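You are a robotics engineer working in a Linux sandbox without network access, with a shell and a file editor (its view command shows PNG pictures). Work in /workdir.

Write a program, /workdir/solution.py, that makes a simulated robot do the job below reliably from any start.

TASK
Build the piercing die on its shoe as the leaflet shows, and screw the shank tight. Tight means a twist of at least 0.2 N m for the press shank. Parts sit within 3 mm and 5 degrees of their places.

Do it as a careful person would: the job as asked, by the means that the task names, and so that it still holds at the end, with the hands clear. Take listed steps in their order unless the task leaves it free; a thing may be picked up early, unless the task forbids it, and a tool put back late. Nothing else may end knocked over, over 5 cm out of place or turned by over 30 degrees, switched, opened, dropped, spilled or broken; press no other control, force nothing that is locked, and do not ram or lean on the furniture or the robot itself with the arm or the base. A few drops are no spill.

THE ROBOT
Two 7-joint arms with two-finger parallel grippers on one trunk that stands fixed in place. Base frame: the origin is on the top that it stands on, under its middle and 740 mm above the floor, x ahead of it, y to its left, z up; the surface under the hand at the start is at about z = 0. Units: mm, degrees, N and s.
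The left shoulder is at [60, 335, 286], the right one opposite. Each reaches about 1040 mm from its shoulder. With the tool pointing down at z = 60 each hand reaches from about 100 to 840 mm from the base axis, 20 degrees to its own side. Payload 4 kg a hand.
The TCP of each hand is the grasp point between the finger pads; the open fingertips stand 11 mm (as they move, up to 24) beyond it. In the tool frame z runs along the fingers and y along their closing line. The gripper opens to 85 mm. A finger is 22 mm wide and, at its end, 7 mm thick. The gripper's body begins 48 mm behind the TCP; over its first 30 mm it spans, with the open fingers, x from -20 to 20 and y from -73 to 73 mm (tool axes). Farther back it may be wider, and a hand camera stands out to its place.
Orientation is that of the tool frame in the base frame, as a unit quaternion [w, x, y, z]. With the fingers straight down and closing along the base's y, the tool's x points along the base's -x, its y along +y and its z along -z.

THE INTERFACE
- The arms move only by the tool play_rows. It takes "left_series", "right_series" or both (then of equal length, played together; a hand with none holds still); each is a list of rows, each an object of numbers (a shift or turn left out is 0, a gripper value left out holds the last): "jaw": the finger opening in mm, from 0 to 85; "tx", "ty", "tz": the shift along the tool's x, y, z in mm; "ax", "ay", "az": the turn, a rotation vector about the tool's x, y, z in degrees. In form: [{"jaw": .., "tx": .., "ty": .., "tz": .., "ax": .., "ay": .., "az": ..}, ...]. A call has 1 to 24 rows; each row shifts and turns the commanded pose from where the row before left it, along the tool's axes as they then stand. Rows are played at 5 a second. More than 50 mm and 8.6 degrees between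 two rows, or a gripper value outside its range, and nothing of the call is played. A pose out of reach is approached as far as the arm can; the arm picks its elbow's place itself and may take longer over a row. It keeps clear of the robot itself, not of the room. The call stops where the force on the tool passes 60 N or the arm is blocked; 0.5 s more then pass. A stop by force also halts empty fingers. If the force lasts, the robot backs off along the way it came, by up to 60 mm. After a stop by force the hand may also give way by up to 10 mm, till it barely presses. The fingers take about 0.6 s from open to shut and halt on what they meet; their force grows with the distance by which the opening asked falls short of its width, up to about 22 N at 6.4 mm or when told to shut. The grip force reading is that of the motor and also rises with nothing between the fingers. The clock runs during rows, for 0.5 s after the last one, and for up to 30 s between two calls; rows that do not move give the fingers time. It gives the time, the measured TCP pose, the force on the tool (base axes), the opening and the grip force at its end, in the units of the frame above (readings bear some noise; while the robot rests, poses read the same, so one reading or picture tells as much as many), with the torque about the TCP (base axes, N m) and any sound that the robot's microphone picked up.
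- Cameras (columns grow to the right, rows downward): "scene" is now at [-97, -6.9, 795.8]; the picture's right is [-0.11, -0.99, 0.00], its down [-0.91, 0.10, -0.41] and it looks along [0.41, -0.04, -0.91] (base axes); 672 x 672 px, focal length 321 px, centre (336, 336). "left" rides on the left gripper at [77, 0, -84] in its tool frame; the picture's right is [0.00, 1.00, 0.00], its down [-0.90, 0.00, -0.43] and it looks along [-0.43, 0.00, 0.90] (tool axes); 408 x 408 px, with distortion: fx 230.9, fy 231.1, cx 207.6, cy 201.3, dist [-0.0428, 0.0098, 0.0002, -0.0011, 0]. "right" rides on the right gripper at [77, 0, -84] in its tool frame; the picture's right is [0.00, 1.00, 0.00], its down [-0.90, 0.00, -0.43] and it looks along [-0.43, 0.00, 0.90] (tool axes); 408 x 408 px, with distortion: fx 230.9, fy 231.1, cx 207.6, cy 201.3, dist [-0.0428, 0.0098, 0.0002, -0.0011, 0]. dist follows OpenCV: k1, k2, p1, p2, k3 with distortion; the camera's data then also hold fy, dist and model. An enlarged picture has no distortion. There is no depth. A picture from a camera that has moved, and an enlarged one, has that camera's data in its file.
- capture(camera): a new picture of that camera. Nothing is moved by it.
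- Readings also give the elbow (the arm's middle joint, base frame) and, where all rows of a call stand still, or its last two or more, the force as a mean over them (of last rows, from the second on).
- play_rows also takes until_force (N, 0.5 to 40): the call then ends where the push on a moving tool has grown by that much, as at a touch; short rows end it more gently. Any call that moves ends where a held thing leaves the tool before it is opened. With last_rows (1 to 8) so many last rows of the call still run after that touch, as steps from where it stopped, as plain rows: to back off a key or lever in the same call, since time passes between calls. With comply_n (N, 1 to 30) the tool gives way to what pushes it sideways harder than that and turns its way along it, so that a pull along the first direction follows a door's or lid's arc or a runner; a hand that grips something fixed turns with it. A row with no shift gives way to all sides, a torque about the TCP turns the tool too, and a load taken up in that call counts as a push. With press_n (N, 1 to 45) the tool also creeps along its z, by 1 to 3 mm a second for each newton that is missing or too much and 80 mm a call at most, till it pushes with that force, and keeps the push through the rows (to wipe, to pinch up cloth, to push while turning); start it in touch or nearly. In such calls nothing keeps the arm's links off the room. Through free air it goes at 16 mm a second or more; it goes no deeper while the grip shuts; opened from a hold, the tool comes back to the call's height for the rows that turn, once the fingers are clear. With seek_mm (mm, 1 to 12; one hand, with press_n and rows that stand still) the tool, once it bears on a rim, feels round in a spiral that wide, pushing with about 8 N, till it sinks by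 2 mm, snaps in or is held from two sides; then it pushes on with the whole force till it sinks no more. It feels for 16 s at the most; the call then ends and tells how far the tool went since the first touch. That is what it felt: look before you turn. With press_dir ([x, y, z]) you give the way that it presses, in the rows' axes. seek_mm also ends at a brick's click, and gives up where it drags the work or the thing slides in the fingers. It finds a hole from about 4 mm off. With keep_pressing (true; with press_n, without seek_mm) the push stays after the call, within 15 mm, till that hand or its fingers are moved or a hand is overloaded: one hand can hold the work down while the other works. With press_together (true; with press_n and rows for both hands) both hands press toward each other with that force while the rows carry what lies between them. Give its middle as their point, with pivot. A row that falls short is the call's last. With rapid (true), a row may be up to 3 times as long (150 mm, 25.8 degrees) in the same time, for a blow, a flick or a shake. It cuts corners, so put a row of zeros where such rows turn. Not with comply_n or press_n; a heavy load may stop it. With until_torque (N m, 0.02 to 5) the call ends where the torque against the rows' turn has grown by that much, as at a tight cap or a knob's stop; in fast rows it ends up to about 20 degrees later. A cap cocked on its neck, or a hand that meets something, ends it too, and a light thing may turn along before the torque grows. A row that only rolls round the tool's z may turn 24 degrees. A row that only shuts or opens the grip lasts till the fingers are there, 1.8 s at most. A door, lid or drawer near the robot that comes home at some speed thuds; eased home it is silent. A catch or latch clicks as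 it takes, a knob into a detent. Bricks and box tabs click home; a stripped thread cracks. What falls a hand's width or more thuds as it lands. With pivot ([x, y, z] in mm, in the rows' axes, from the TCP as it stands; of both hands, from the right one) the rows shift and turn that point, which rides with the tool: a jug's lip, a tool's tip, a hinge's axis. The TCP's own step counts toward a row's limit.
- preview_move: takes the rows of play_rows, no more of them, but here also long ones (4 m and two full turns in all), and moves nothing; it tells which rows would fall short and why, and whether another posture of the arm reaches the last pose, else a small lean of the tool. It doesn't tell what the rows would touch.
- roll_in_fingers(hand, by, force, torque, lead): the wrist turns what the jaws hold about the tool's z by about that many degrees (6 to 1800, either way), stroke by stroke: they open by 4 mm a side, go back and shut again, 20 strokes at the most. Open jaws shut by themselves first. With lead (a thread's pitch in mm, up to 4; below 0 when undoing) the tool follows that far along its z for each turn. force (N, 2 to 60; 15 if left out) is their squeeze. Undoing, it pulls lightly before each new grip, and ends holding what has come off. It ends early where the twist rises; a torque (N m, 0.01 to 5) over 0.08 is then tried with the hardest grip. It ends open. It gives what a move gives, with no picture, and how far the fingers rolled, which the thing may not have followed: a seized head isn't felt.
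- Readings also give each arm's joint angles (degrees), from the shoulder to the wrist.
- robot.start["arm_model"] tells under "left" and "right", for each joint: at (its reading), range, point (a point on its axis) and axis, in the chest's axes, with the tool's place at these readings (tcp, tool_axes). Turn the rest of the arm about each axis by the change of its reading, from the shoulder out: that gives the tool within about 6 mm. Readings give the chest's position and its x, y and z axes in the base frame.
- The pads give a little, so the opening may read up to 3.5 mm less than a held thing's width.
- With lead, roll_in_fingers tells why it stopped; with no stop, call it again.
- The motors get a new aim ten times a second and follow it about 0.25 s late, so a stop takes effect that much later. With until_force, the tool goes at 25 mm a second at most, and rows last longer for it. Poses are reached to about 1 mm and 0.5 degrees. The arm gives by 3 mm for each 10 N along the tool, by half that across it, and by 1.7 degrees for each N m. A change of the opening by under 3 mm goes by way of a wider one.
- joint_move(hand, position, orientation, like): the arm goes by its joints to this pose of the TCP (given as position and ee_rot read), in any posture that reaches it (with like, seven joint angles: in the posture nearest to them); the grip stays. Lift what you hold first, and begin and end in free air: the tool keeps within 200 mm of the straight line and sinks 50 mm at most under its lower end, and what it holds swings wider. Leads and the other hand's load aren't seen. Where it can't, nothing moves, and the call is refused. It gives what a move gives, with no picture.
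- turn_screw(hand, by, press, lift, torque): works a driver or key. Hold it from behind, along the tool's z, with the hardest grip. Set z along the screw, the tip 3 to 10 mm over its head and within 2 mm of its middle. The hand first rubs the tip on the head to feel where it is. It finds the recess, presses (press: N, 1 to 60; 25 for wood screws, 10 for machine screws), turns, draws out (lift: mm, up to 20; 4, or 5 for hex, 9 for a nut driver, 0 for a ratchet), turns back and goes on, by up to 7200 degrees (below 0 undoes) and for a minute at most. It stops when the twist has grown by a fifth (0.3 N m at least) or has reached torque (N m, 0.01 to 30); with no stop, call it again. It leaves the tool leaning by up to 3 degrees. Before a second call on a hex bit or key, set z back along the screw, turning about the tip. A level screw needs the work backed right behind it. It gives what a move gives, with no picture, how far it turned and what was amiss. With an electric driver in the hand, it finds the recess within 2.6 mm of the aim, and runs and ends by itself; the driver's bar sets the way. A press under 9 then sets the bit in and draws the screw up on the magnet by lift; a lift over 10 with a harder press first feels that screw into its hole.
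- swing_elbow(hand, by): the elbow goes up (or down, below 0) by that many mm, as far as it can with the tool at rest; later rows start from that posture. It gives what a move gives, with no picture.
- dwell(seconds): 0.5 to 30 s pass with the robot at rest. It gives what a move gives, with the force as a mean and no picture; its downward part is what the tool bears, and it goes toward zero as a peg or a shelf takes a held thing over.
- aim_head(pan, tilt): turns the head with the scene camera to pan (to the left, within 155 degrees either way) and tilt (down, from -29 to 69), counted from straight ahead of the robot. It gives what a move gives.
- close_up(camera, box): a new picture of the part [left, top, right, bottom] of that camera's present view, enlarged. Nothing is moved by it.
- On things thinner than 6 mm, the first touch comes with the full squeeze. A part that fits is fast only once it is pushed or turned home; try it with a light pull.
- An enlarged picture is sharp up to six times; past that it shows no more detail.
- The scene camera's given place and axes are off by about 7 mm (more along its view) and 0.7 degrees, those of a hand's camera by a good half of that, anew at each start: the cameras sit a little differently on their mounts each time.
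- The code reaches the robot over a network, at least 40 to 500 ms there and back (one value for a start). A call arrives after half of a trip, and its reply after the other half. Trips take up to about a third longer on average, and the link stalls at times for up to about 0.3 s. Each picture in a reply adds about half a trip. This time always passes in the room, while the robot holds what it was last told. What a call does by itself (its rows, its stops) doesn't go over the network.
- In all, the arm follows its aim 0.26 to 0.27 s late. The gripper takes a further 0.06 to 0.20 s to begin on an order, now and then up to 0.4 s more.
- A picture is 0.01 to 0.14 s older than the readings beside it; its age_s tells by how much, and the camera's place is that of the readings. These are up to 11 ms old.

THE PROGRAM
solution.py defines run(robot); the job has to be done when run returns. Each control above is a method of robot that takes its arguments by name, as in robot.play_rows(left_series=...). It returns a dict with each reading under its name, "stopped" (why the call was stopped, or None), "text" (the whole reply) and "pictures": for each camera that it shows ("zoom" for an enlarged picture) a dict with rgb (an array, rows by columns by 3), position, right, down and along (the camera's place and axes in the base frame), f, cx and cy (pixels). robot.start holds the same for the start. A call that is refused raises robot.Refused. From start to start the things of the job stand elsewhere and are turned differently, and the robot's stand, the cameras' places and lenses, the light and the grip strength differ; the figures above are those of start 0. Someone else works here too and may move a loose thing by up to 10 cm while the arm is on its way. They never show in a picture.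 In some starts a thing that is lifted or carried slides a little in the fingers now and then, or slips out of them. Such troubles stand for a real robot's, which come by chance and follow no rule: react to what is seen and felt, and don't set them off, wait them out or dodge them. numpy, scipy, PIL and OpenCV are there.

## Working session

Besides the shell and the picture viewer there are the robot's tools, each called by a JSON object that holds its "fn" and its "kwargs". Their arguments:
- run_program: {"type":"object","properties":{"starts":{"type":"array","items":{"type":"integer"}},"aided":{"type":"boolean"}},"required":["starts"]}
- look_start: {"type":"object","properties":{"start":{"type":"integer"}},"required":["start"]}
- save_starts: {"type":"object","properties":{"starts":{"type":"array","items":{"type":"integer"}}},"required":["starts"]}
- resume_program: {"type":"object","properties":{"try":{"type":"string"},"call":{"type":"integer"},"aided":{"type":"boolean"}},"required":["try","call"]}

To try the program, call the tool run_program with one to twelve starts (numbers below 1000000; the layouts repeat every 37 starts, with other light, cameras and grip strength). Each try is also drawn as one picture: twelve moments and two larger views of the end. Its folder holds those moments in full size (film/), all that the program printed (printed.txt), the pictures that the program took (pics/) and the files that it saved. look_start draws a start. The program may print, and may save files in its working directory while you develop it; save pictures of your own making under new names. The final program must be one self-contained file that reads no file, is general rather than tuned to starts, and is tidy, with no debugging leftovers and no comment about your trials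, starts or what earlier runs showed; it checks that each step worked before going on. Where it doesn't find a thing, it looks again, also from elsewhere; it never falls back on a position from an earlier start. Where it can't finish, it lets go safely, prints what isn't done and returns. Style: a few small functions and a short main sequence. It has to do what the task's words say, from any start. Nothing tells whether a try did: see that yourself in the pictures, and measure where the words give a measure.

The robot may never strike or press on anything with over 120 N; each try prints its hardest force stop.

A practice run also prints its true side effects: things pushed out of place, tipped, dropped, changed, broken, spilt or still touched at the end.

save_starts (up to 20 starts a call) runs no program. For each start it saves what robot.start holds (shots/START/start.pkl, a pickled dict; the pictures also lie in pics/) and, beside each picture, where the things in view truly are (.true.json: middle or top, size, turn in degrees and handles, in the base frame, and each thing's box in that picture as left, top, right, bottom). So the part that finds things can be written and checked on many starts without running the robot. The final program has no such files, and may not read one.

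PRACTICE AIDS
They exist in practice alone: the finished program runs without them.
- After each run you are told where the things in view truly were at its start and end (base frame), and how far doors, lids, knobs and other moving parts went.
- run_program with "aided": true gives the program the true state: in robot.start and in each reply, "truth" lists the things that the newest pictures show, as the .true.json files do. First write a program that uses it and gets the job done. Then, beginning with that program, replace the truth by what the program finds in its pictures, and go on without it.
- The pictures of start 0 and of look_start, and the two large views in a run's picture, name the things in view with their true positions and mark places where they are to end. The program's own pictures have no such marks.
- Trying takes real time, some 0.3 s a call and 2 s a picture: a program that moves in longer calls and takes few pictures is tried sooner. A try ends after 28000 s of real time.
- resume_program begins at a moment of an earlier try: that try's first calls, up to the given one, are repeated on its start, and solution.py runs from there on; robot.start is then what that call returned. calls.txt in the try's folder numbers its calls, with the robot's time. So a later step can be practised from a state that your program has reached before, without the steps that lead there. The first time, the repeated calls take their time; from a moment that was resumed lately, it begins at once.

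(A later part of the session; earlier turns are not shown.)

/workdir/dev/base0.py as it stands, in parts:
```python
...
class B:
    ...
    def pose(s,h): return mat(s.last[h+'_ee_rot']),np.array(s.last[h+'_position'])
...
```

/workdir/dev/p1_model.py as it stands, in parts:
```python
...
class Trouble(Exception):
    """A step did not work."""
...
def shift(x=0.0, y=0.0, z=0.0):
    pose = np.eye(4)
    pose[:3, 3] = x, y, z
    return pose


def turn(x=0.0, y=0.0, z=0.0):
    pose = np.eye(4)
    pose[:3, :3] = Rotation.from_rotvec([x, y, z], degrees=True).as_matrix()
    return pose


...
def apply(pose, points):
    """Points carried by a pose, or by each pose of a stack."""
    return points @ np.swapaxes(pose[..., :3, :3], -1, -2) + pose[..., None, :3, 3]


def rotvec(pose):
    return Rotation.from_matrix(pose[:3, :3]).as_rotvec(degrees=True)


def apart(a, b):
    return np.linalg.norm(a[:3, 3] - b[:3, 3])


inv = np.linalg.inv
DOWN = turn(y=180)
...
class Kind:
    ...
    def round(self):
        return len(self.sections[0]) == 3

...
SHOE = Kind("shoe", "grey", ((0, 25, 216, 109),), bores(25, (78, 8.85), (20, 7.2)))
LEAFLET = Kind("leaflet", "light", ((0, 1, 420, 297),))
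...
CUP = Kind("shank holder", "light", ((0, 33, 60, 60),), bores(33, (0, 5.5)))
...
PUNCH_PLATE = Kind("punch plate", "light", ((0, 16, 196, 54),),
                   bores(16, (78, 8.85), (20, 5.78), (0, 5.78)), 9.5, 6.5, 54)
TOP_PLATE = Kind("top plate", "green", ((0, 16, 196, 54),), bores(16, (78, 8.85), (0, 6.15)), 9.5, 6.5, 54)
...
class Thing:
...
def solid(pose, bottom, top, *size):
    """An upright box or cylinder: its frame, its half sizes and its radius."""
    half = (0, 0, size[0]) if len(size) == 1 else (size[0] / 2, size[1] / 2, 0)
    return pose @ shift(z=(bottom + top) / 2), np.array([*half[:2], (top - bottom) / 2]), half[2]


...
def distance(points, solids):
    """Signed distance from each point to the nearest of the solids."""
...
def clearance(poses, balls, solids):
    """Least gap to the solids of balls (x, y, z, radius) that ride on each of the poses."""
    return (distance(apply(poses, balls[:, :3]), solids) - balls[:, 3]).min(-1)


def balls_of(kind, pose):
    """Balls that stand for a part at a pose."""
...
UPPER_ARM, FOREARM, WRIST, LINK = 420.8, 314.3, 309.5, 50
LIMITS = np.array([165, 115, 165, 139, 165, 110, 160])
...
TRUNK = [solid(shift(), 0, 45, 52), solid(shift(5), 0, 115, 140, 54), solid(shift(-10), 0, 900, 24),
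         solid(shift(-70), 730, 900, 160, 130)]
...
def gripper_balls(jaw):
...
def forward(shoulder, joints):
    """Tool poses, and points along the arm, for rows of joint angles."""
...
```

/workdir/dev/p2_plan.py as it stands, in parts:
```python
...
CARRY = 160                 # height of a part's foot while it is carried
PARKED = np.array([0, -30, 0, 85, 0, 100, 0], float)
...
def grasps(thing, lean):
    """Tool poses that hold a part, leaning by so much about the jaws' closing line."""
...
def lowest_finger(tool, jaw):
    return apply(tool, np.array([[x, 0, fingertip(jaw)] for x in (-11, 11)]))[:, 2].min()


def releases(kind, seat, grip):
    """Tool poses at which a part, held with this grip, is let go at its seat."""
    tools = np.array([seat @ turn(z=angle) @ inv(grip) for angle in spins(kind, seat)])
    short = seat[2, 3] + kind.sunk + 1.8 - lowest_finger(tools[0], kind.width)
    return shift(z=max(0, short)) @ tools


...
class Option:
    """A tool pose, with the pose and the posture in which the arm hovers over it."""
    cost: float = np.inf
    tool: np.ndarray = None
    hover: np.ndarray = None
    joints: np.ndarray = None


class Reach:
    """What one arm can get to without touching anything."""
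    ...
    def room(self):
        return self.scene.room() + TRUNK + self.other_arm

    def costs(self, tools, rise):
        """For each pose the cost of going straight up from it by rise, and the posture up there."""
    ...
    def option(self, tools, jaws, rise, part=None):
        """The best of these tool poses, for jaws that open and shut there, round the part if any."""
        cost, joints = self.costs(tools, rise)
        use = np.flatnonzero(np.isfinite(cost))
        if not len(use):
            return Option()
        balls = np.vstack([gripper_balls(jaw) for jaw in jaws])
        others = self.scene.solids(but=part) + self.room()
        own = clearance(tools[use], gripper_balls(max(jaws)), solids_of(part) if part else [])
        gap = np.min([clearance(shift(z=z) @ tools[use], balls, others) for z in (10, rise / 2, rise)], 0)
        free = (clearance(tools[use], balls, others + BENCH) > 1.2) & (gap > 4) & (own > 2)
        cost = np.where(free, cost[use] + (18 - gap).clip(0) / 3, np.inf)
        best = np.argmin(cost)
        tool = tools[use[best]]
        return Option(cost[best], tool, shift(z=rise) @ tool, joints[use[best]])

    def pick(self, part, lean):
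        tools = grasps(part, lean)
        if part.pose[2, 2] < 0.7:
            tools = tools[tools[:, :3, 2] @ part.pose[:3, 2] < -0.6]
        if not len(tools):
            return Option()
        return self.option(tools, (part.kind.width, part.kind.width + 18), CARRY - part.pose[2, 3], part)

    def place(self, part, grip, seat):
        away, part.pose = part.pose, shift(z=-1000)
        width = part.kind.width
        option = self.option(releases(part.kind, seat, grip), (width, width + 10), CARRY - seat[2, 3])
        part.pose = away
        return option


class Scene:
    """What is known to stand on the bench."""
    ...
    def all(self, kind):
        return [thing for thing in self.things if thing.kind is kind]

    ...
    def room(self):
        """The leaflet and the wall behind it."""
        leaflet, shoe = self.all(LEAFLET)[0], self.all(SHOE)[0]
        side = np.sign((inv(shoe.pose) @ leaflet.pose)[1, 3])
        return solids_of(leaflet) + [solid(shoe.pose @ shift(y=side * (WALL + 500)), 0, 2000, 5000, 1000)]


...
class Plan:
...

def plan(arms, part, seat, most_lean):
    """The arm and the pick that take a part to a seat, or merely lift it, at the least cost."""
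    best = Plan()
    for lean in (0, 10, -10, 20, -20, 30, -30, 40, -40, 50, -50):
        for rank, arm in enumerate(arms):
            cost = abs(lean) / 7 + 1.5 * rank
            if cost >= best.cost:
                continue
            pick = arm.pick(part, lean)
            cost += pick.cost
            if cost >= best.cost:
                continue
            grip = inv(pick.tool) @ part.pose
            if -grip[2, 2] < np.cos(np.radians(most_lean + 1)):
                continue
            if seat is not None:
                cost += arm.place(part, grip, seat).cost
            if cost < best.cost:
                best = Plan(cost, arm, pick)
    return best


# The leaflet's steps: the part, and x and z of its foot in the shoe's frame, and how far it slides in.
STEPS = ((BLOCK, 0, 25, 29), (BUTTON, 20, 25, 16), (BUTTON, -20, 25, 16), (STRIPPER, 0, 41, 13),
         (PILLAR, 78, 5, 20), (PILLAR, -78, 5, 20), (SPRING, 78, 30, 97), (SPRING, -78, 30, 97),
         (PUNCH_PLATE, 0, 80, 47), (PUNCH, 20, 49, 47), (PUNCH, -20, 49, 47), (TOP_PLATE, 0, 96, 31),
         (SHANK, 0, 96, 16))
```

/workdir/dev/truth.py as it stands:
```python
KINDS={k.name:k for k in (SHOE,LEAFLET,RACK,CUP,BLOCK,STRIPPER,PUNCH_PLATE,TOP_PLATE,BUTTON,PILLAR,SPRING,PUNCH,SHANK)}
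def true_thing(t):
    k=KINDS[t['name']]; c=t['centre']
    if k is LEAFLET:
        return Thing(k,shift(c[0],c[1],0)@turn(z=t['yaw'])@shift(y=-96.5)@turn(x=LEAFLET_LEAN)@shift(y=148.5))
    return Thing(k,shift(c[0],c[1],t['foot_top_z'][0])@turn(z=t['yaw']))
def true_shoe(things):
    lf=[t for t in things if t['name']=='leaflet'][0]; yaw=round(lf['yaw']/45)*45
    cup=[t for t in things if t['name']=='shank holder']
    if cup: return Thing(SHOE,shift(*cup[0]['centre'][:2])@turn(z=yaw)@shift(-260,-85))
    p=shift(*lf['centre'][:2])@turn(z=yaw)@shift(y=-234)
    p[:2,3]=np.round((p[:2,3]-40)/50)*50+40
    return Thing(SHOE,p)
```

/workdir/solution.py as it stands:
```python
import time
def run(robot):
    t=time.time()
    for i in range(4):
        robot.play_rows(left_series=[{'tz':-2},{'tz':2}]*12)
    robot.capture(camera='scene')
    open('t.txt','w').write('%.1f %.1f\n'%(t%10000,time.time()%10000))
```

```bash
cd /workdir/dev && cat > p3_hand.py <<'E'


# ---------------------------------------------------------------- moving

class Hand(Reach):
    """One arm with its gripper."""

    def __init__(self, robot, name, scene):
        super().__init__(1 if name == "left" else -1, scene)
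        self.robot, self.name = robot, name
        self.signs = np.array([-1, 1, 1, 1, 1, 1, 1] if name == "left" else [1, 1, -1, 1, -1, 1, -1])
        self.part = self.grip = None        # what it holds, and that part's pose in the tool frame
        self.dice = np.random.default_rng(0)
        self.read(robot.start)

    def read(self, reply):
        w, x, y, z = reply[f"{self.name}_ee_rot"]
        self.pose = shift(*reply[f"{self.name}_position"])
        self.pose[:3, :3] = Rotation.from_quat([x, y, z, w]).as_matrix()
        self.joints = self.signs * reply[f"{self.name}_joint angles"]
        self.opening = reply[f"{self.name}_opening"]
        self.force = np.array(reply[f"{self.name}_contact_force"])
        return reply

    def play(self, rows, **options):
        return self.read(self.robot.play_rows(**{f"{self.name}_series": rows}, **options))

    def jaws(self, opening):
        self.play([{"jaw": float(np.clip(opening, 0, 85))}])

    def glide(self, goal, step=40, gain=1.0, **options):
        """Go straight to a pose; tell whether the hand got there without a stop."""
        move = inv(self.pose) @ goal
        way, twist = gain * move[:3, 3], gain * rotvec(move)
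        count = int(max(np.linalg.norm(way) / step, np.linalg.norm(twist) / 6)) + 1
        steps = [[*way @ turn(*twist * i / count)[:3, :3], *twist] for i in range(count)]
        rows = [{key: float(value / count) for key, value in zip(("tx", "ty", "tz", "ax", "ay", "az"), each)}
                for each in steps]
        return not any(self.play(rows[i:i + 24], **options)["stopped"] for i in range(0, count, 24))

    def go(self, goal, step=40, **options):
        if not self.glide(goal, step, **options) or apart(self.pose, goal) > 8:
            raise Trouble(f"the {self.name} hand was held up on its way")

    def settle(self, goal):
        """Take out what is left of the way to a pose close by."""
        for _ in range(3):
            if apart(self.pose, goal) < 0.35 and np.linalg.norm(rotvec(inv(self.pose) @ goal)) < 0.3:
                return
            self.glide(goal, gain=0.7)

    def rise(self, height):
        """Go straight up till the fingertips and what they hold are at least that high."""
        balls = self.balls()
        lowest = (apply(self.pose, balls[:, :3])[:, 2] - balls[:, 3]).min()
        if lowest < height - 3:
            self.glide(shift(z=height - lowest) @ self.pose)

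    def balls(self):
        balls = gripper_balls(self.opening)
        return np.vstack([balls, balls_of(self.part.kind, self.grip)]) if self.part else balls

    def gaps(self, path, solids):
        """How far arm, gripper and load keep from the solids at each posture of a path."""
        tools, links = forward(self.shoulder, path)
        return np.minimum(clearance(tools, self.balls(), solids), distance(links, solids).min(1) - LINK)

    def route(self, goal, solids):
        """Postures that lead to the goal with room to spare; detours are drawn at random."""
        line = np.linspace(self.joints, goal, 4)
        floor = [solid(shift(), -200, 75, 5000, 5000)]
        for spread in np.linspace(0, 7, 500) ** 2:
            stops = line.copy()
            stops[1:3] += spread * (self.dice.normal(size=7) + self.dice.normal(size=(2, 7)) / 2) / 2
            stops[1:3] = stops[1:3].clip(-LIMITS, LIMITS)
            path = np.vstack([np.linspace(a, b, 16)[:-1] for a, b in zip(stops, stops[1:])] + [goal])
            gaps = self.gaps(path, solids + floor)
            walked = np.r_[0, np.abs(np.diff(path, axis=0))[:, :6].max(1).cumsum()]
            need = np.minimum(gaps[0] - 4 + walked / 2, gaps[-1] - 4 + (walked[-1] - walked) / 2).clip(max=30)
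            if (gaps >= need).all():
                return [stop for a, b in zip(stops, stops[1:]) for stop in self.split(a, b)] if spread \
                    else self.split(self.joints, goal)
        raise Trouble(f"the {self.name} arm finds no free way")

    def split(self, start, end):
        """A move of the joints, cut into pieces over which the tool goes nearly straight."""
        spots = forward(self.shoulder, np.linspace(start, end, 9))[0][:, :3, 3]
        bulge = np.linalg.norm(spots - np.linspace(spots[0], spots[-1], 9), axis=1).max()
        if bulge < 110 and spots[:, 2].min() > spots[[0, -1], 2].min() - 25:
            return [end]
        return self.split(start, (start + end) / 2) + self.split((start + end) / 2, end)

    def travel(self, joints, pose=None, solids=None):
        """Go by the joints to a posture, and there to the exact pose if one is given."""
        solids = solids or self.room() + self.scene.solids(but=self.part)
        for _ in range(4):
            stops = self.route(joints, solids)
            poses = list(forward(self.shoulder, np.array(stops))[0])
            if pose is not None:
                poses[-1] = pose
            try:
                if all(self.swing(stop, at) for stop, at in zip(stops, poses)):
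                    return
            except self.robot.Refused:
                continue
        raise Trouble(f"the {self.name} arm did not get where it was sent")

    def swing(self, joints, pose):
        x, y, z, w = Rotation.from_matrix(pose[:3, :3]).as_quat()
        reply = self.read(self.robot.joint_move(
            hand=self.name, position=pose[:3, 3].tolist(), orientation=[float(w), float(x), float(y), float(z)],
            like=(self.signs * joints).tolist()))
        if reply["stopped"]:
            raise Trouble(f"the {self.name} arm was stopped: {reply['stopped']}")
        return np.abs(self.joints - joints).max() < 30

    def park(self, solids=None):
        if np.abs(self.joints - PARKED).max() > 15:
            self.travel(PARKED, solids=solids)
E
cat > logwrap.py <<'E'


# ---- dev logging
import pickle as _pk, time as _tm
np.set_printoptions(suppress=True, precision=1, linewidth=220)
_OUT = open('out.txt', 'w'); LOG = []
def P(*a): print(*a, file=_OUT, flush=True)
class Logged:
    def __init__(s, robot): s._r = robot; s.start = robot.start; s.Refused = robot.Refused; s.n = 0; s.truth = robot.start.get('truth'); s.last = robot.start; s.tag = None
    def __getattr__(s, name):
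        f = getattr(s._r, name)
        def call(**k):
            try: r = f(**k)
            except s.Refused as e:
                P('   REFUSED', name, str(e)[:150], {a: np.round(b, 0) if isinstance(b, list) and a != 'orientation' and 'series' not in a else '' for a, b in k.items()}); LOG.append((name, k, None, s.tag)); raise
            s.n += 1
            if 'left_position' in r: s.last = r
            if 'truth' in r: s.truth = r['truth']
            q = dict(r); q['pictures'] = {c: {**p, 'rgb': cv2.imencode('.png', p['rgb'][..., ::-1])[1].tobytes()} for c, p in r.get('pictures', {}).items()}
            LOG.append((name, k, q, s.tag))
            if r.get('stopped'): P('   stop', s.n, name, r['stopped'][:110])
            for l in r['text'].split('\n'):
                if any(w in l.lower() for w in ('sound', 'heard', 'microphone')): P('   SOUND', s.n, name, l[:150])
            if name == 'joint_move':
                d = np.array(r[k['hand'] + '_joint angles']) - k['like']
                if np.abs(d).max() > 12: P('   posture off', s.n, np.round(k['like']), np.round(d))
            return r
        return call
def save_log(): _pk.dump(LOG, open('log.pkl', 'wb'))
E
cat > e7.py <<'E'
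def run(robot):
    robot=Logged(robot)
    try:
        T=robot.start['truth']; sc=Scene(); sc.things=[true_thing(t) for t in T]+[true_shoe(T)]
        L,R=[Hand(robot,n,sc) for n in ('left','right')]
        L.park(); R.park(); P('parked',L.joints,R.joints,robot.last['clock'])
        part=sc.all(TOP_PLATE)[0]
        def truth(h):
            robot.capture(camera='scene'); t=[t for t in robot.truth if t['name']=='top plate']
            P('  truth',[(a['centre'],a['yaw'],a['tilt']) for a in t],'hand',h.pose[:3,3],'F',h.force)
            if t: part.pose=true_thing(t[0]).pose
        for trial,(along,length) in enumerate(((55,40),(78,70))):
            best=None
            for h in (L,R):
                for end in (along,-along):
                    p=(part.pose@shift(end,0,16))[:3,3]; d=p-h.shoulder; head=np.degrees(np.arctan2(d[1],d[0]))
                    for lean in (0,15,30,40,50,58):
                        tools=[]
                        for sp,sg in ((0,-1),(180,1)):
                            t=turn(z=head+sp)@DOWN@turn(y=sg*lean); t[:3,3]=p+[0,0,3]-t[:3,:3]@[-sg*11*np.sign(lean),0,24]; tools.append(t)
                        o=h.option(np.array(tools),(0,),100)
                        if o.tool is not None and (best is None or o.cost+lean/10<best[0]): best=(o.cost+lean/10,h,o,lean,d)
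            c,h,o,lean,d=best; P('drag',h.name,lean,c,o.joints,o.tool[:3,2],o.tool[:3,0])
            (R if h is L else L).park()
            h.jaws(0); h.travel(o.joints,o.hover); h.go(shift(z=5)@o.tool); h.settle(shift(z=2)@o.tool); truth(h)
            h.glide(shift(z=-12)@o.tool,step=3,until_force=6); P(' sunk',h.pose[2,3]-o.tool[2,3]+3); truth(h)
            d[2]=0; d/=np.linalg.norm(d)
            h.glide(shift(*(-length*d))@h.pose,step=6,press_n=8,press_dir=(h.pose[:3,:3].T@[0,0,-1]).tolist()); P(robot.last['text'].split('\n')[-3:]); truth(h)
            h.rise(110); truth(h)
        pl=plan([L,R],part,None,50); h=pl.arm; P('plan',pl.cost)
        # off-centre grips on the stripper-free top plate
        for off in (25,45):
            fake=Thing(TOP_PLATE,part.pose); opts=[]
            for hh in (L,R):
                for lean in (0,20,-20,30,-30,40,-40,50,-50):
                    for sg in (1,-1):
                        tools=shift(*(sg*off*part.pose[:3,0]))@grasps(part,lean); o=hh.option(tools,(54,72),100,part); opts.append((o.cost+abs(lean)/7,hh,o,lean))
            c,h,o,lean=min(opts,key=lambda a:a[0]); P('offgrip',off,h.name,lean,c)
            (R if h is L else L).park()
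            h.jaws(72); h.travel(o.joints,o.hover); h.go(shift(z=20)@o.tool); h.go(o.tool); h.settle(o.tool); h.jaws(0); P(' open',h.opening)
            h.glide(shift(z=50)@o.tool,step=10); robot.dwell(seconds=4); truth(h)
            h.glide(o.tool,step=5,until_force=8); h.jaws(72); h.rise(110); truth(h)
    finally: save_log()
E
cat > build.sh <<'E'
#!/bin/bash
cd /workdir/dev; cat "$@" > /workdir/solution.py
E
chmod +x build.sh; ./build.sh p1_model.py p2_plan.py p3_hand.py logwrap.py truth.py e7.py; python3 -m py_compile ../solution.py
```

```text
(no output)
```

{"fn": "run_program", "kwargs": {"starts": [6,10,11], "aided": true}}

```text
start 6: the program ran to its end; ended at 95 s after 61 calls; force stops 0; side effects: none; picture: runs/010_start6/film.png
truly, at the start (base frame, mm): guide pillar middle [295.0, 175.0, 74.0], turned -1.0 degrees; die button middle [750.0, 163.0, 8.0], turned -164.0 degrees; die spring middle [631.0, 183.0, 25.0], turned 117.0 degrees; round punch middle [287.0, -29.0, 29.0], turned -37.0 degrees; guide pillar middle [340.0, 173.0, 74.0], turned -1.0 degrees; die button middle [562.0, 172.0, 8.0], turned -64.0 degrees; die spring middle [492.0, -4.0, 25.0], turned -105.0 degrees; round punch middle [298.0, 250.0, 29.0], turned -155.0 degrees; die block middle [617.0, -54.0, 8.0], turned -179.0 degrees; stripper bridge middle [190.0, -37.0, 7.0], turned 12.0 degrees; punch plate middle [864.0, -185.0, 8.0], turned -18.0 degrees; top plate middle [975.0, 15.0, 8.0], turned -111.0 degrees; press shank middle [724.0, 51.0, 34.0], turned -64.0 degrees; pillar holder middle [355.0, 173.0, 17.0], turned -1.0 degrees; leaflet middle [590.0, 324.0, 133.0], turned 0.0 degrees
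truly, at the end (base frame, mm): guide pillar middle [295.0, 175.0, 74.0], turned -1.0 degrees; die button middle [750.0, 163.0, 8.0], turned -164.0 degrees; die spring middle [631.0, 183.0, 25.0], turned 117.0 degrees; round punch middle [287.0, -29.0, 29.0], turned -37.0 degrees; guide pillar middle [340.0, 173.0, 74.0], turned -1.0 degrees; die button middle [562.0, 172.0, 8.0], turned -64.0 degrees; die spring middle [492.0, -4.0, 25.0], turned -105.0 degrees; round punch middle [298.0, 250.0, 29.0], turned -155.0 degrees; die block middle [617.0, -54.0, 8.0], turned -179.0 degrees; stripper bridge middle [190.0, -37.0, 7.0], turned 12.0 degrees; punch plate middle [864.0, -185.0, 8.0], turned -18.0 degrees; top plate middle [919.0, -30.0, 8.0], turned -139.0 degrees; press shank middle [724.0, 51.0, 34.0], turned -64.0 degrees; shank holder middle [850.0, 175.0, 17.0], turned 0.0 degrees

start 10: the program ran to its end; ended at 88 s after 59 calls; force stops 0; side effects: none; picture: runs/010_start10/film.png
truly, at the start (base frame, mm): guide pillar middle [196.0, 152.0, 74.0], turned -7.0 degrees; die button middle [424.0, -135.0, 8.0], turned -62.0 degrees; die spring middle [445.0, 142.0, 25.0], turned -147.0 degrees; round punch middle [470.0, -77.0, 29.0], turned -42.0 degrees; guide pillar middle [241.0, 147.0, 74.0], turned -7.0 degrees; die button middle [556.0, -87.0, 8.0], turned 133.0 degrees; die spring middle [496.0, -125.0, 25.0], turned 146.0 degrees; round punch middle [618.0, -80.0, 29.0], turned 116.0 degrees; die block middle [211.0, -78.0, 8.0], turned -24.0 degrees; stripper bridge middle [379.0, -55.0, 7.0], turned -173.0 degrees; punch plate middle [766.0, -128.0, 8.0], turned 157.0 degrees; top plate middle [985.0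, 37.0, 8.0], turned 9.0 degrees; press shank middle [662.0, 163.0, 34.0], turned -144.0 degrees; leaflet middle [590.0, 324.0, 133.0], turned 0.0 degrees; pillar holder middle [256.0, 145.0, 17.0], turned -7.0 degrees
truly, at the end (base frame, mm): guide pillar middle [196.0, 152.0, 74.0], turned -7.0 degrees; die button middle [424.0, -135.0, 8.0], turned -62.0 degrees; die spring middle [445.0, 142.0, 25.0], turned -147.0 degrees; round punch middle [470.0, -77.0, 29.0], turned -42.0 degrees; guide pillar middle [241.0, 147.0, 74.0], turned -7.0 degrees; die button middle [556.0, -87.0, 8.0], turned 133.0 degrees; die spring middle [496.0, -125.0, 25.0], turned 146.0 degrees; round punch middle [618.0, -80.0, 29.0], turned 116.0 degrees; die block middle [211.0, -78.0, 8.0], turned -24.0 degrees; stripper bridge middle [379.0, -55.0, 7.0], turned -173.0 degrees; punch plate middle [766.0, -128.0, 8.0], turned 157.0 degrees; top plate middle [906.0, 6.0, 8.0], turned 15.0 degrees; press shank middle [662.0, 163.0, 34.0], turned -144.0 degrees; shank holder middle [850.0, 175.0, 17.0], turned 0.0 degrees; leaflet middle [590.0, 324.0, 133.0], turned 0.0 degrees

start 11: the program crashed; ended at 55 s after 32 calls; force stops 0; side effects: pd cup was pushed out of place; picture: runs/010_start11/film.png
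truly, at the start (base frame, mm): guide pillar middle [243.0, 154.0, 74.0], turned 1.0 degrees; die button middle [306.0, -141.0, 8.0], turned -107.0 degrees; die spring middle [416.0, -175.0, 25.0], turned -31.0 degrees; round punch middle [432.0, 138.0, 29.0], turned -143.0 degrees; guide pillar middle [288.0, 155.0, 74.0], turned 1.0 degrees; die button middle [636.0, -65.0, 8.0], turned -100.0 degrees; die spring middle [816.0, 55.0, 25.0], turned 167.0 degrees; round punch middle [469.0, -1.0, 29.0], turned -177.0 degrees; die block middle [345.0, -22.0, 8.0], turned -131.0 degrees; stripper bridge middle [134.0, 83.0, 7.0], turned -80.0 degrees; punch plate middle [778.0, -115.0, 8.0], turned -40.0 degrees; top plate middle [981.0, 124.0, 8.0], turned -73.0 degrees; press shank middle [550.0, -34.0, 34.0], turned 138.0 degrees; leaflet middle [561.0, 325.0, 133.0], turned 0.0 degrees; pillar holder middle [303.0, 155.0, 17.0], turned 1.0 degrees
truly, at the end (base frame, mm): guide pillar middle [243.0, 154.0, 74.0], turned 1.0 degrees; die button middle [306.0, -141.0, 8.0], turned -107.0 degrees; die spring middle [416.0, -175.0, 25.0], turned -31.0 degrees; round punch middle [432.0, 138.0, 29.0], turned -143.0 degrees; guide pillar middle [288.0, 155.0, 74.0], turned 1.0 degrees; die button middle [636.0, -65.0, 8.0], turned -100.0 degrees; die spring middle [816.0, 55.0, 25.0], turned 167.0 degrees; round punch middle [469.0, -1.0, 29.0], turned -177.0 degrees; die block middle [345.0, -22.0, 8.0], turned -131.0 degrees; stripper bridge middle [134.0, 83.0, 7.0], turned -80.0 degrees; punch plate middle [778.0, -115.0, 8.0], turned -40.0 degrees; top plate middle [927.0, 164.0, 8.0], turned -37.0 degrees; press shank middle [550.0, -34.0, 34.0], turned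 138.0 degrees; shank holder middle [822.0, 161.0, 17.0], turned 31.0 degrees; leaflet middle [561.0, 325.0, 133.0], turned 0.0 degrees
Traceback (most recent call last):
  File "solution.py", line 597, in run
    h.jaws(72); h.travel(o.joints,o.hover); h.go(shift(z=20)@o.tool); h.go(o.tool); h.settle(o.tool); h.jaws(0); P(' open',h.opening)
                ~~~~~~~~^^^^^^^^^^^^^^^^^^
  File "solution.py", line 493, in travel
    stops = self.route(joints, solids)
  File "solution.py", line 466, in route
    line = np.linspace(self.joints, goal, 4)
TypeError: unsupported operand type(s) for -: 'NoneType' and 'float'
```

```bash
cd /workdir && for s in 6 10 11; do echo == $s; cat runs/010_start$s/out.txt | cut -c1-330; done
```

```text
== 6
parked [  0.6 -29.9   0.6  84.8  -0.3 100.3   0.8] [ -0.4 -30.1  -0.5  85.   -0.  100.   -1. ] 16.8
drag right 50 7.250631605421968 [18.3 69.4  0.  37.6 -0.  23.   0. ] [ 0.7  0.2 -0.6] [0.6 0.2 0.8]
  truth [([975.0, 15.0, 8.0], -111.0, 0)] hand [944.2 -40.4  45. ] F [ 0.2 -0.8 -0.2]
   stop 11 play_rows stopped in row 5 (right hand): the force on the tool changed by as much as was asked; the commanded pose now l
 sunk -0.053391506785700926
  truth [([976.0, 16.0, 8.0], -111.0, 0)] hand [945.  -38.8  39.8] F [-0.5  0.3  0.4]
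['chest position: [0.1, 0.2, 285.8]', 'chest axes: [[1.0, 0.0, 0.0002], [0.0, 1.0, 0.0], [-0.0002, 0.0, 1.0]]', 'head pan, tilt: [-1.6, 56.4]']
  truth [([962.0, 1.0, 8.0], -122.0, 0)] hand [909.3 -50.4  39.4] F [3.  0.6 6. ]
  truth [([962.0, 1.0, 8.0], -123.0, 0)] hand [908.5 -53.1 123.3] F [ 0.4  0.1 -0.4]
drag right 40 5.796743049702379 [17.3 67.1  0.  35.5  0.  37.4 -0. ] [ 0.6  0.2 -0.8] [0.7 0.2 0.6]
  truth [([962.0, 1.0, 8.0], -123.0, 0)] hand [912.9 -66.3  46.6] F [-0.3 -0.9  0.4]
 sunk -7.2557303414074
  truth [([962.0, 1.0, 8.0], -122.0, 0)] hand [913.3 -66.3  34.2] F [-0.5 -0.7  2.7]
['chest position: [0.1, 0.2, 285.8]', 'chest axes: [[1.0, 0.0, 0.0002], [0.0, 1.0, 0.0], [-0.0002, 0.0, 1.0]]', 'head pan, tilt: [-1.6, 56.4]']
  truth [([917.0, -32.0, 8.0], -139.0, 0)] hand [849.9 -85.4  34. ] F [2.4 2.  7.8]
  truth [([916.0, -32.0, 8.0], -139.0, 0)] hand [847.  -87.4 126.5] F [-0.4  0.8 -0.6]
plan 8.917411004439538
offgrip 25 right 40 5.9323354801665555
 open 54.0
  truth [([916.0, -33.0, 57.0], -140.0, 0)] hand [889.6 -54.3  62.5] F [ 0.  -0.1 -4.3]
  truth [([919.0, -31.0, 8.0], -139.0, 0)] hand [894.5 -51.1 129.3] F [ 0.1 -0.1  0.1]
offgrip 45 right 40 5.745738676733898
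 open 53.8
  truth [([920.0, -31.0, 59.0], -139.0, 0)] hand [880.5 -65.2  76. ] F [-0.1 -0.9 -4.5]
  truth [([919.0, -30.0, 8.0], -139.0, 0)] hand [878.9 -63.9 127.7] F [ 0.2  0.1 -0.4]
== 10
parked [ -0.2 -29.9   0.6  84.9   0.1 100.2   0.7] [  0.2 -30.   -0.8  85.   -0.  100.1  -0.7] 16.9
drag right 50 7.274788853712444 [22.5 69.3  0.  37.9 -0.  22.8  0. ] [ 0.7  0.3 -0.6] [0.6 0.2 0.8]
  truth [([985.0, 37.0, 8.0], 9.0, 0)] hand [920.4  24.   45.1] F [0.4 0.2 0.2]
   stop 11 play_rows stopped in row 5 (right hand): the force on the tool changed by as much as was asked; the commanded pose now l
 sunk -0.25339150678569666
  truth [([986.0, 37.0, 8.0], 9.0, 0)] hand [919.5  25.   39.6] F [-0.1  0.9  0.6]
['chest position: [0.2, 0.2, 286.0]', 'chest axes: [[1.0, 0.0, 0.0002], [0.0, 1.0, 0.0], [-0.0002, 0.0, 1.0]]', 'head pan, tilt: [9.2, 62.4]']
  truth [([964.0, 28.0, 8.0], 10.0, 0)] hand [884.6  11.6  39.2] F [3.7 1.9 5.6]
  truth [([964.0, 28.0, 8.0], 10.0, 0)] hand [885.   11.9 124.5] F [-0.1 -0.1  0.6]
drag right 40 5.787448685309665 [22.7 66.3  0.  37.2  0.  36.5 -0. ] [ 0.6  0.2 -0.8] [0.7 0.3 0.6]
  truth [([964.0, 28.0, 8.0], 10.0, 0)] hand [880.9  11.3  47.1] F [0.4 0.3 0.9]
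 sunk -7.2557303414074
  truth [([964.0, 28.0, 8.0], 10.0, 0)] hand [880.5  11.1  34.2] F [-0.7  0.2  3. ]
['chest position: [0.1, 0.2, 286.0]', 'chest axes: [[1.0, 0.0, 0.0002], [0.0, 1.0, 0.0], [-0.0002, 0.0, 1.0]]', 'head pan, tilt: [9.2, 62.4]']
  truth [([907.0, 9.0, 8.0], 14.0, 0)] hand [820.9 -14.7  36.8] F [3.5 1.3 9.3]
  truth [([905.0, 8.0, 8.0], 15.0, 0)] hand [817.8 -16.8 126. ] F [0.  0.5 0.4]
plan 8.362771754214037
offgrip 25 right 40 5.824666198877319
 open 54.1
  truth [([906.0, 8.0, 58.0], 14.0, 0)] hand [875.   -0.2  74.4] F [-0.5  0.9 -3.4]
  truth [([904.0, 7.0, 8.0], 15.0, 0)] hand [871.7  -3.  128.6] F [-0.7  0.  -0.3]
offgrip 45 right 30 5.035569323343296
 open 54.2
  truth [([903.0, 7.0, 55.0], 15.0, 1)] hand [854.1  -5.   70.3] F [-0.5 -0.8 -3.8]
  truth [([906.0, 6.0, 8.0], 15.0, 0)] hand [858.2  -7.1 128.2] F [ 0.1 -0.1  0.5]
== 11
parked [  0.3 -30.    0.5  84.9   0.  100.1   0.8] [ -0.3 -30.   -0.8  84.9   0.2 100.1  -1.1] 21.8
drag left 40 7.043897459043601 [-9.7 71.9  0.  24.6 -0.  43.5  0. ] [ 0.6 -0.1 -0.8] [ 0.8 -0.1  0.6]
  truth [([981.0, 124.0, 8.0], -73.0, 0)] hand [959.  178.8  46.5] F [-0.2  0.2 -0.4]
   stop 13 play_rows stopped in row 5 (left hand): the force on the tool changed by as much as was asked; the commanded pose now li
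 sunk 0.04426965859259013
  truth [([981.0, 124.0, 8.0], -73.0, 0)] hand [959.  176.7  41.5] F [-0.4 -0.2  0.8]
['chest position: [-0.2, -0.2, 285.8]', 'chest axes: [[1.0, 0.0, 0.0002], [0.0, 1.0, 0.0], [-0.0002, 0.0, 1.0]]', 'head pan, tilt: [0.5, 57.5]']
  truth [([969.0, 135.0, 8.0], -58.0, 0)] hand [922.6 182.6  41.2] F [ 2.8 -1.5  6.2]
  truth [([969.0, 135.0, 8.0], -58.0, 0)] hand [919.3 184.1 125.6] F [-0.6 -0.5 -0.5]
drag left 40 5.694558514466161 [-8.6 62.5  0.  45.9  0.  31.7 -0. ] [ 0.6 -0.1 -0.8] [ 0.8 -0.1  0.6]
  truth [([969.0, 135.0, 8.0], -58.0, 0)] hand [921.2 202.2  46.8] F [-0.1 -0.1 -0.4]
 sunk -7.355730341407401
  truth [([969.0, 135.0, 8.0], -58.0, 0)] hand [920.7 203.   34.1] F [-1.7 -0.4  1.9]
['chest position: [-0.2, -0.2, 285.8]', 'chest axes: [[1.0, 0.0, 0.0002], [0.0, 1.0, 0.0001], [-0.0002, -0.0001, 1.0]]', 'head pan, tilt: [0.5, 57.5]']
  truth [([929.0, 163.0, 8.0], -38.0, 0)] hand [857.2 211.8  35.7] F [ 3.1 -0.5  8.9]
  truth [([927.0, 164.0, 8.0], -37.0, 0)] hand [852.4 212.9 123.3] F [ 0.5  0.2 -0.5]
plan inf
offgrip 25 left 0 inf
```

View /workdir/runs/010_start6/film.png

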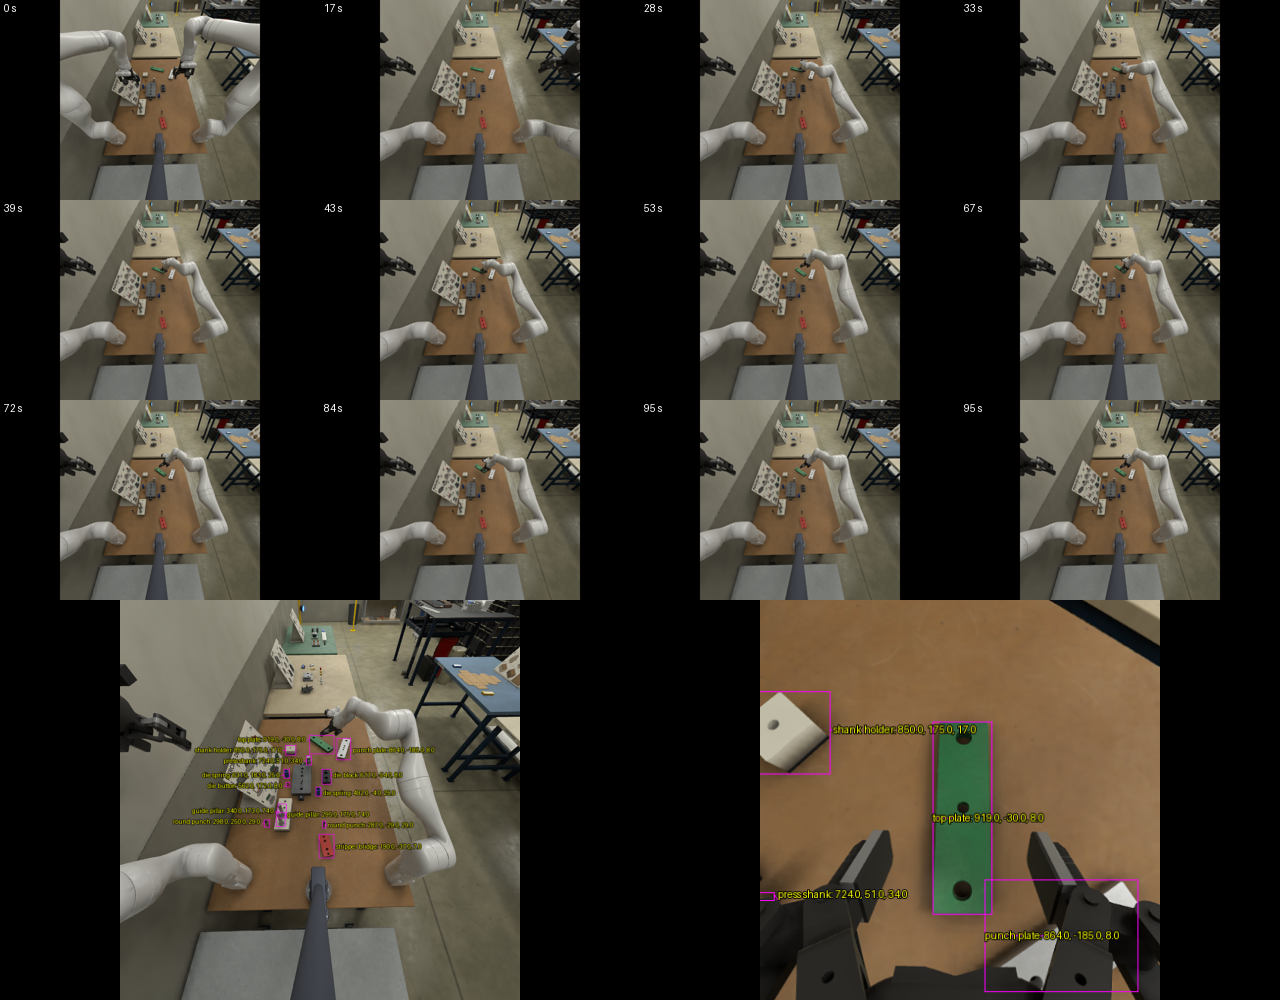

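```bash
cd /workdir/dev
python3 - <<'E'
import pickle,numpy as np
L=pickle.load(open('/workdir/runs/004_start0/log.pkl','rb'))
n=0
for name,k,r in L:
    for c,p in r.get('pictures',{}).items():
        if n<4: print(name,k,{a:(np.round(b,5).tolist() if not isinstance(b,str) else b) for a,b in p.items() if a!='rgb'})
        n+=1
s=open('p2_plan.py').read()
s=s.replace('''    short = seat[2, 3] + kind.sunk + 1.8 - lowest_finger(tools[0], kind.width)
''','''    short = seat[2, 3] + kind.sunk * (seat[2, 3] > 0) + 1.8 - lowest_finger(tools[0], kind.width)
''')
s=s.replace('''    def pick(self, part, lean):
        tools = grasps(part, lean)
''','''    def pick(self, part, lean, offset=0, height=CARRY, spare=18):
        tools = shift(*offset * part.pose[:3, 0]) @ grasps(part, lean)
''')
s=s.replace('''(part.kind.width, part.kind.width + 18), CARRY - part.pose[2, 3], part)''','''(part.kind.width, part.kind.width + spare), height - part.pose[2, 3], part)''')
s=s.replace('''        return Option(cost[best], tool, shift(z=rise) @ tool, joints[use[best]])''','''        return Option(cost[best], tool, shift(z=rise) @ tool, joints[use[best]], max(jaws))''')
s=s.replace('''    joints: np.ndarray = None

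''','''    joints: np.ndarray = None
    jaw: float = 0.0

''')
a=s.index('def plan(arms'); b=s.index('# The leaflet\'s steps')
s=s[:a]+'''def ways_to_grip(kind):
    """Cost, lean, offset from the middle, height of the lift and spare opening; plainest first."""
    offsets = (0,) if kind.round else (0, 22, -22) if kind.sections[0][2] < 150 else (0, 22, -22, 44, -44)
    return sorted((abs(lean) / 7 + abs(offset) / 9 + extra, lean, offset, height, spare)
                  for lean in range(-50, 51, 10) for offset in offsets
                  for extra, height, spare in ((0, CARRY, 18), (6, 90, 11)))


def plan(arms, part, seat, limit=np.inf):
    """The arm and the pick that take a part to a seat, or merely lift it, at the least cost."""
    best = Plan(limit)
    for base, *way in ways_to_grip(part.kind):
        for rank, arm in enumerate(arms):
            cost = base + 1.5 * rank
            if cost >= best.cost:
                continue
            pick = arm.pick(part, *way)
            cost += pick.cost
            if cost < best.cost and seat is not None:
                grip = inv(pick.tool) @ part.pose
                upright = -grip[2, 2] > np.cos(np.radians(part.kind.lean + 1))
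                cost += arm.place(part, grip, seat).cost if upright else np.inf
            if cost < best.cost:
                best = Plan(cost, arm, pick)
    return best if best.arm else Plan()


def plan_from(pose, arms, part, seat, limit):
    """The plan that there would be if the part stood at that pose."""
    here, part.pose = part.pose, pose
    best = plan(arms, part, seat, limit)
    part.pose = here
    return best


def free_spots(scene, part):
    """Poses on the bench with room round them; they lie between the robot and things seen on it."""
    spots = [shift(*share * thing.pose[:2, 3]) @ turn(z=angle) for thing in scene.things if thing.kind is not LEAFLET
             for share in (0.55, 0.7, 0.85, 1) for angle in ((0,) if part.kind.round else (0, 60, 120))]
    room = clearance(np.array(spots), balls_of(part.kind, np.eye(4)), scene.solids(but=part) + scene.room() + TRUNK)
    worth = room.clip(max=70) - np.array([apart(spot, shift(450)) for spot in spots]) / 8
    return [spots[i] for i in np.argsort(-worth)[:40] if room[i] > 25]


def trail(part, hitch, way):
    """The poses through which a flat part goes when it is drawn along at a point of its length."""
    tail, poses = -(part.kind.sections[0][2] / 3.65) ** 2 / hitch, [part.pose]
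    for _ in range(16):
        front, back = apply(poses[-1], np.array([[hitch, 0, 0], [tail, 0, 0]]))
        x, y, _ = (front + way / 16 - back) * np.sign(hitch)
        poses.append(shift(*front + way / 16) @ turn(z=np.degrees(np.arctan2(y, x))) @ shift(-hitch))
    return np.array(poses)


def plan_drag(arms, part, seat):
    """How closed fingertips can draw a flat part to where it can be gripped: the plan and the way."""
    scene, drags = arms[0].scene, []
    others, balls = scene.solids(but=part) + scene.room() + TRUNK, balls_of(part.kind, np.eye(4))
    middle = shift(*scene.all(SHOE)[0].pose[:2, 3] * 0.7)
    for hitch in np.array([1, -1]) * (part.kind.sections[0][2] / 2 - 20):
        for way in (length * turn(z=angle)[:3, 0] for length in (45, 90, 140) for angle in range(0, 360, 30)):
            poses = trail(part, hitch, way)
            gaps = clearance(poses, balls, others)
            if gaps.min() > min(14, gaps[0] - 1) and apart(poses[-1], middle) < apart(part.pose, middle) + 10:
                drags.append((apart(poses[-1], middle) - 3 * min(gaps[-1], 40), hitch, way, poses[-1]))
    drags.sort(key=lambda drag: drag[0])
    for limit in (9, 20):
        for _, hitch, way, end in drags:
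            touch = plan_touch(arms, part, (part.pose @ shift(hitch, 0, part.kind.height))[:3, 3], way)
            if touch.arm and plan_from(end, arms, part, seat, limit).arm:
                return touch, way
    raise Trouble(f"no hand can get at the {part.kind.name}")


def plan_touch(arms, part, spot, way):
    """How closed fingertips can be set on a spot of a part and moved along a way from there."""
    for lean in (0, 20, 35, 45, 52, 58):
        for arm in arms:
            x, y, _ = spot - arm.shoulder
            tools = np.array([turn(z=np.degrees(np.arctan2(y, x)) + angle + 90 + side * 90) @ DOWN @ turn(y=side * lean)
                              @ shift(side * 11 * np.sign(lean), 0, -24) for side in (1, -1) for angle in (0, 25, -25)])
            tools = shift(*spot + [0, 0, 3]) @ tools
            others = arm.scene.solids(but=part) + arm.room()
            clear = np.min([clearance(shift(*share * way) @ tools, gripper_balls(0), others)
                            for share in np.linspace(0, 1, 6)], 0) > 8
            clear &= np.isfinite(arm.costs(shift(*way) @ tools, 80)[0])
            option = arm.option(tools[clear], (0,), 90) if clear.any() else Option()
            if option.cost < np.inf:
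                return Plan(option.cost, arm, option)
    return Plan()


'''+s[b:]
open('p2_plan.py','w').write(s)
E
cat > /tmp/k.py <<'E'
for f in ('p1_model','p2_plan','truth'): exec(open(f'/workdir/dev/{f}.py').read())
import json,time,sys
np.set_printoptions(suppress=True,precision=0,linewidth=200)
for s in map(int,sys.argv[1:]):
    T=json.load(open(f'/workdir/shots/{s}/pics/000_scene.true.json'))['things']
    sc=Scene(); sc.things=[true_thing(t) for t in T]+[true_shoe(T)]; shoe=sc.things[-1]
    if not sc.all(CUP): sc.things.append(Thing(CUP,shoe.pose@shift(260,85,0)))
    arms=[Reach(1,sc),Reach(-1,sc)]; out=[]; t0=time.time()
    for kind,x,z,depth in STEPS:
        seat=shoe.pose@shift(x,0,z); res=[]
        for part in sc.all(kind):
            if not part.seated: res.append((plan(arms,part,seat),part))
        p,part=min(res,key=lambda r:r[0].cost)
        nm=kind.name.split()[-1][:3] if kind not in(PUNCH_PLATE,TOP_PLATE) else kind.name[0]+'pl'
        if p.arm is None:
            p=plan(arms,part,None)
            if p.arm: out.append(f"{nm}:**stage**")
            else:
                t1=time.time()
                try: t,way=plan_drag(arms,part,seat); out.append(f"{nm}:**drag{way[:2]} lean{np.degrees(np.arccos(-t.pick.tool[2,2])):.0f} {time.time()-t1:.0f}s**")
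                except Trouble: out.append(f"{nm}:**NONE**")
        else:
            ln=np.degrees(np.arccos(-p.pick.tool[2,2].clip(-1,1)))
            off=(inv(part.pose)@p.pick.tool@shift(z=20))[0,3]
            if ln>35 or p.cost>8: out.append(f"{nm}:{'L' if p.arm.side>0 else 'R'}{ln:.0f}/{off:.0f}/{p.cost:.0f}")
            p.arm.joints=p.pick.joints
            arms=[p.arm]+[a for a in arms if a is not p.arm]
        part.pose=seat; part.seated=True
    print(s,shoe.pose[:2,3],'%.0fs'%(time.time()-t0),' '.join(out),flush=True)
E
(python3 /tmp/k.py 2 4 6 7 9 10 > /tmp/a.txt &  python3 /tmp/k.py 11 12 13 14 15 16 > /tmp/b.txt; wait); cat /tmp/a.txt /tmp/b.txt
```

```text
capture {'camera': 'left'} {'position': [296.5, 106.0, 193.1], 'right': [-0.001, 1.0, 0.0005], 'down': [0.9024, 0.0007, 0.4309], 'along': [0.4309, 0.0009, -0.9024], 'f': 230.9, 'cx': 207.6, 'cy': 201.3, 'fy': 231.1, 'dist': [-0.0428, 0.0098, 0.0002, -0.0011, 0.0], 'model': 'radial', 'age_s': 0.098}
close_up {'camera': 'left', 'box': [174, 69, 242, 137]} {'position': [296.5, 106.1, 193.1], 'right': [-0.0009, 1.0, 0.0005], 'down': [0.9022, 0.0006, 0.4315], 'along': [0.4315, 0.0008, -0.9022], 'f': 1351.0, 'cx': 201.0, 'cy': 785.1, 'age_s': 0.102}
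capture {'camera': 'left'} {'position': [164.2, 107.2, 130.2], 'right': [-0.0006, 1.0, 0.0003], 'down': [0.5672, 0.0, 0.8235], 'along': [0.8235, 0.0007, -0.5672], 'f': 230.9, 'cx': 207.6, 'cy': 201.3, 'fy': 231.1, 'dist': [-0.0428, 0.0098, 0.0002, -0.0011, 0.0], 'model': 'radial', 'age_s': 0.087}
close_up {'camera': 'left', 'box': [173, 140, 241, 208]} {'position': [164.4, 107.1, 130.3], 'right': [-0.001, 1.0, 0.0004], 'down': [0.5674, 0.0002, 0.8234], 'along': [0.8234, 0.001, -0.5674], 'f': 1379.5, 'cx': 207.4, 'cy': 367.7, 'age_s': 0.091}
2 [390.  10.] 14s but:**stage** ppl:L40/6/6
4 [590.  90.] 15s blo:R30/5/10 spr:L30/1/9 tpl:L50/49/17
6 [590.  90.] 39s tpl:**drag[-140.    0.] lean45 27s**
7 [590.  90.] 65s blo:**drag[ 45. -78.] lean20 2s** tpl:**drag[ -70. -121.] lean45 44s**
9 [390. -90.] 16s but:R10/-1/9 bri:L20/-3/8
10 [590.  90.] 15s tpl:R50/-39/16
11 [540.  90.] 52s spr:L30/-3/9 tpl:**drag[-140.    0.] lean58 36s**
12 [510. -90.] 16s blo:L50/4/11 bri:R0/-22/10 pil:R40/-4/6
13 [590.  90.] 45s tpl:**drag[ -70. -121.] lean45 29s**
14 [590.  90.] 47s but:**stage** ppl:L50/-17/13 tpl:**drag[-121.  -70.] lean45 27s**
15 [ 410. -141.] 14s blo:R10/-20/12
16 [390. -90.] 15s tpl:R0/44/9
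```

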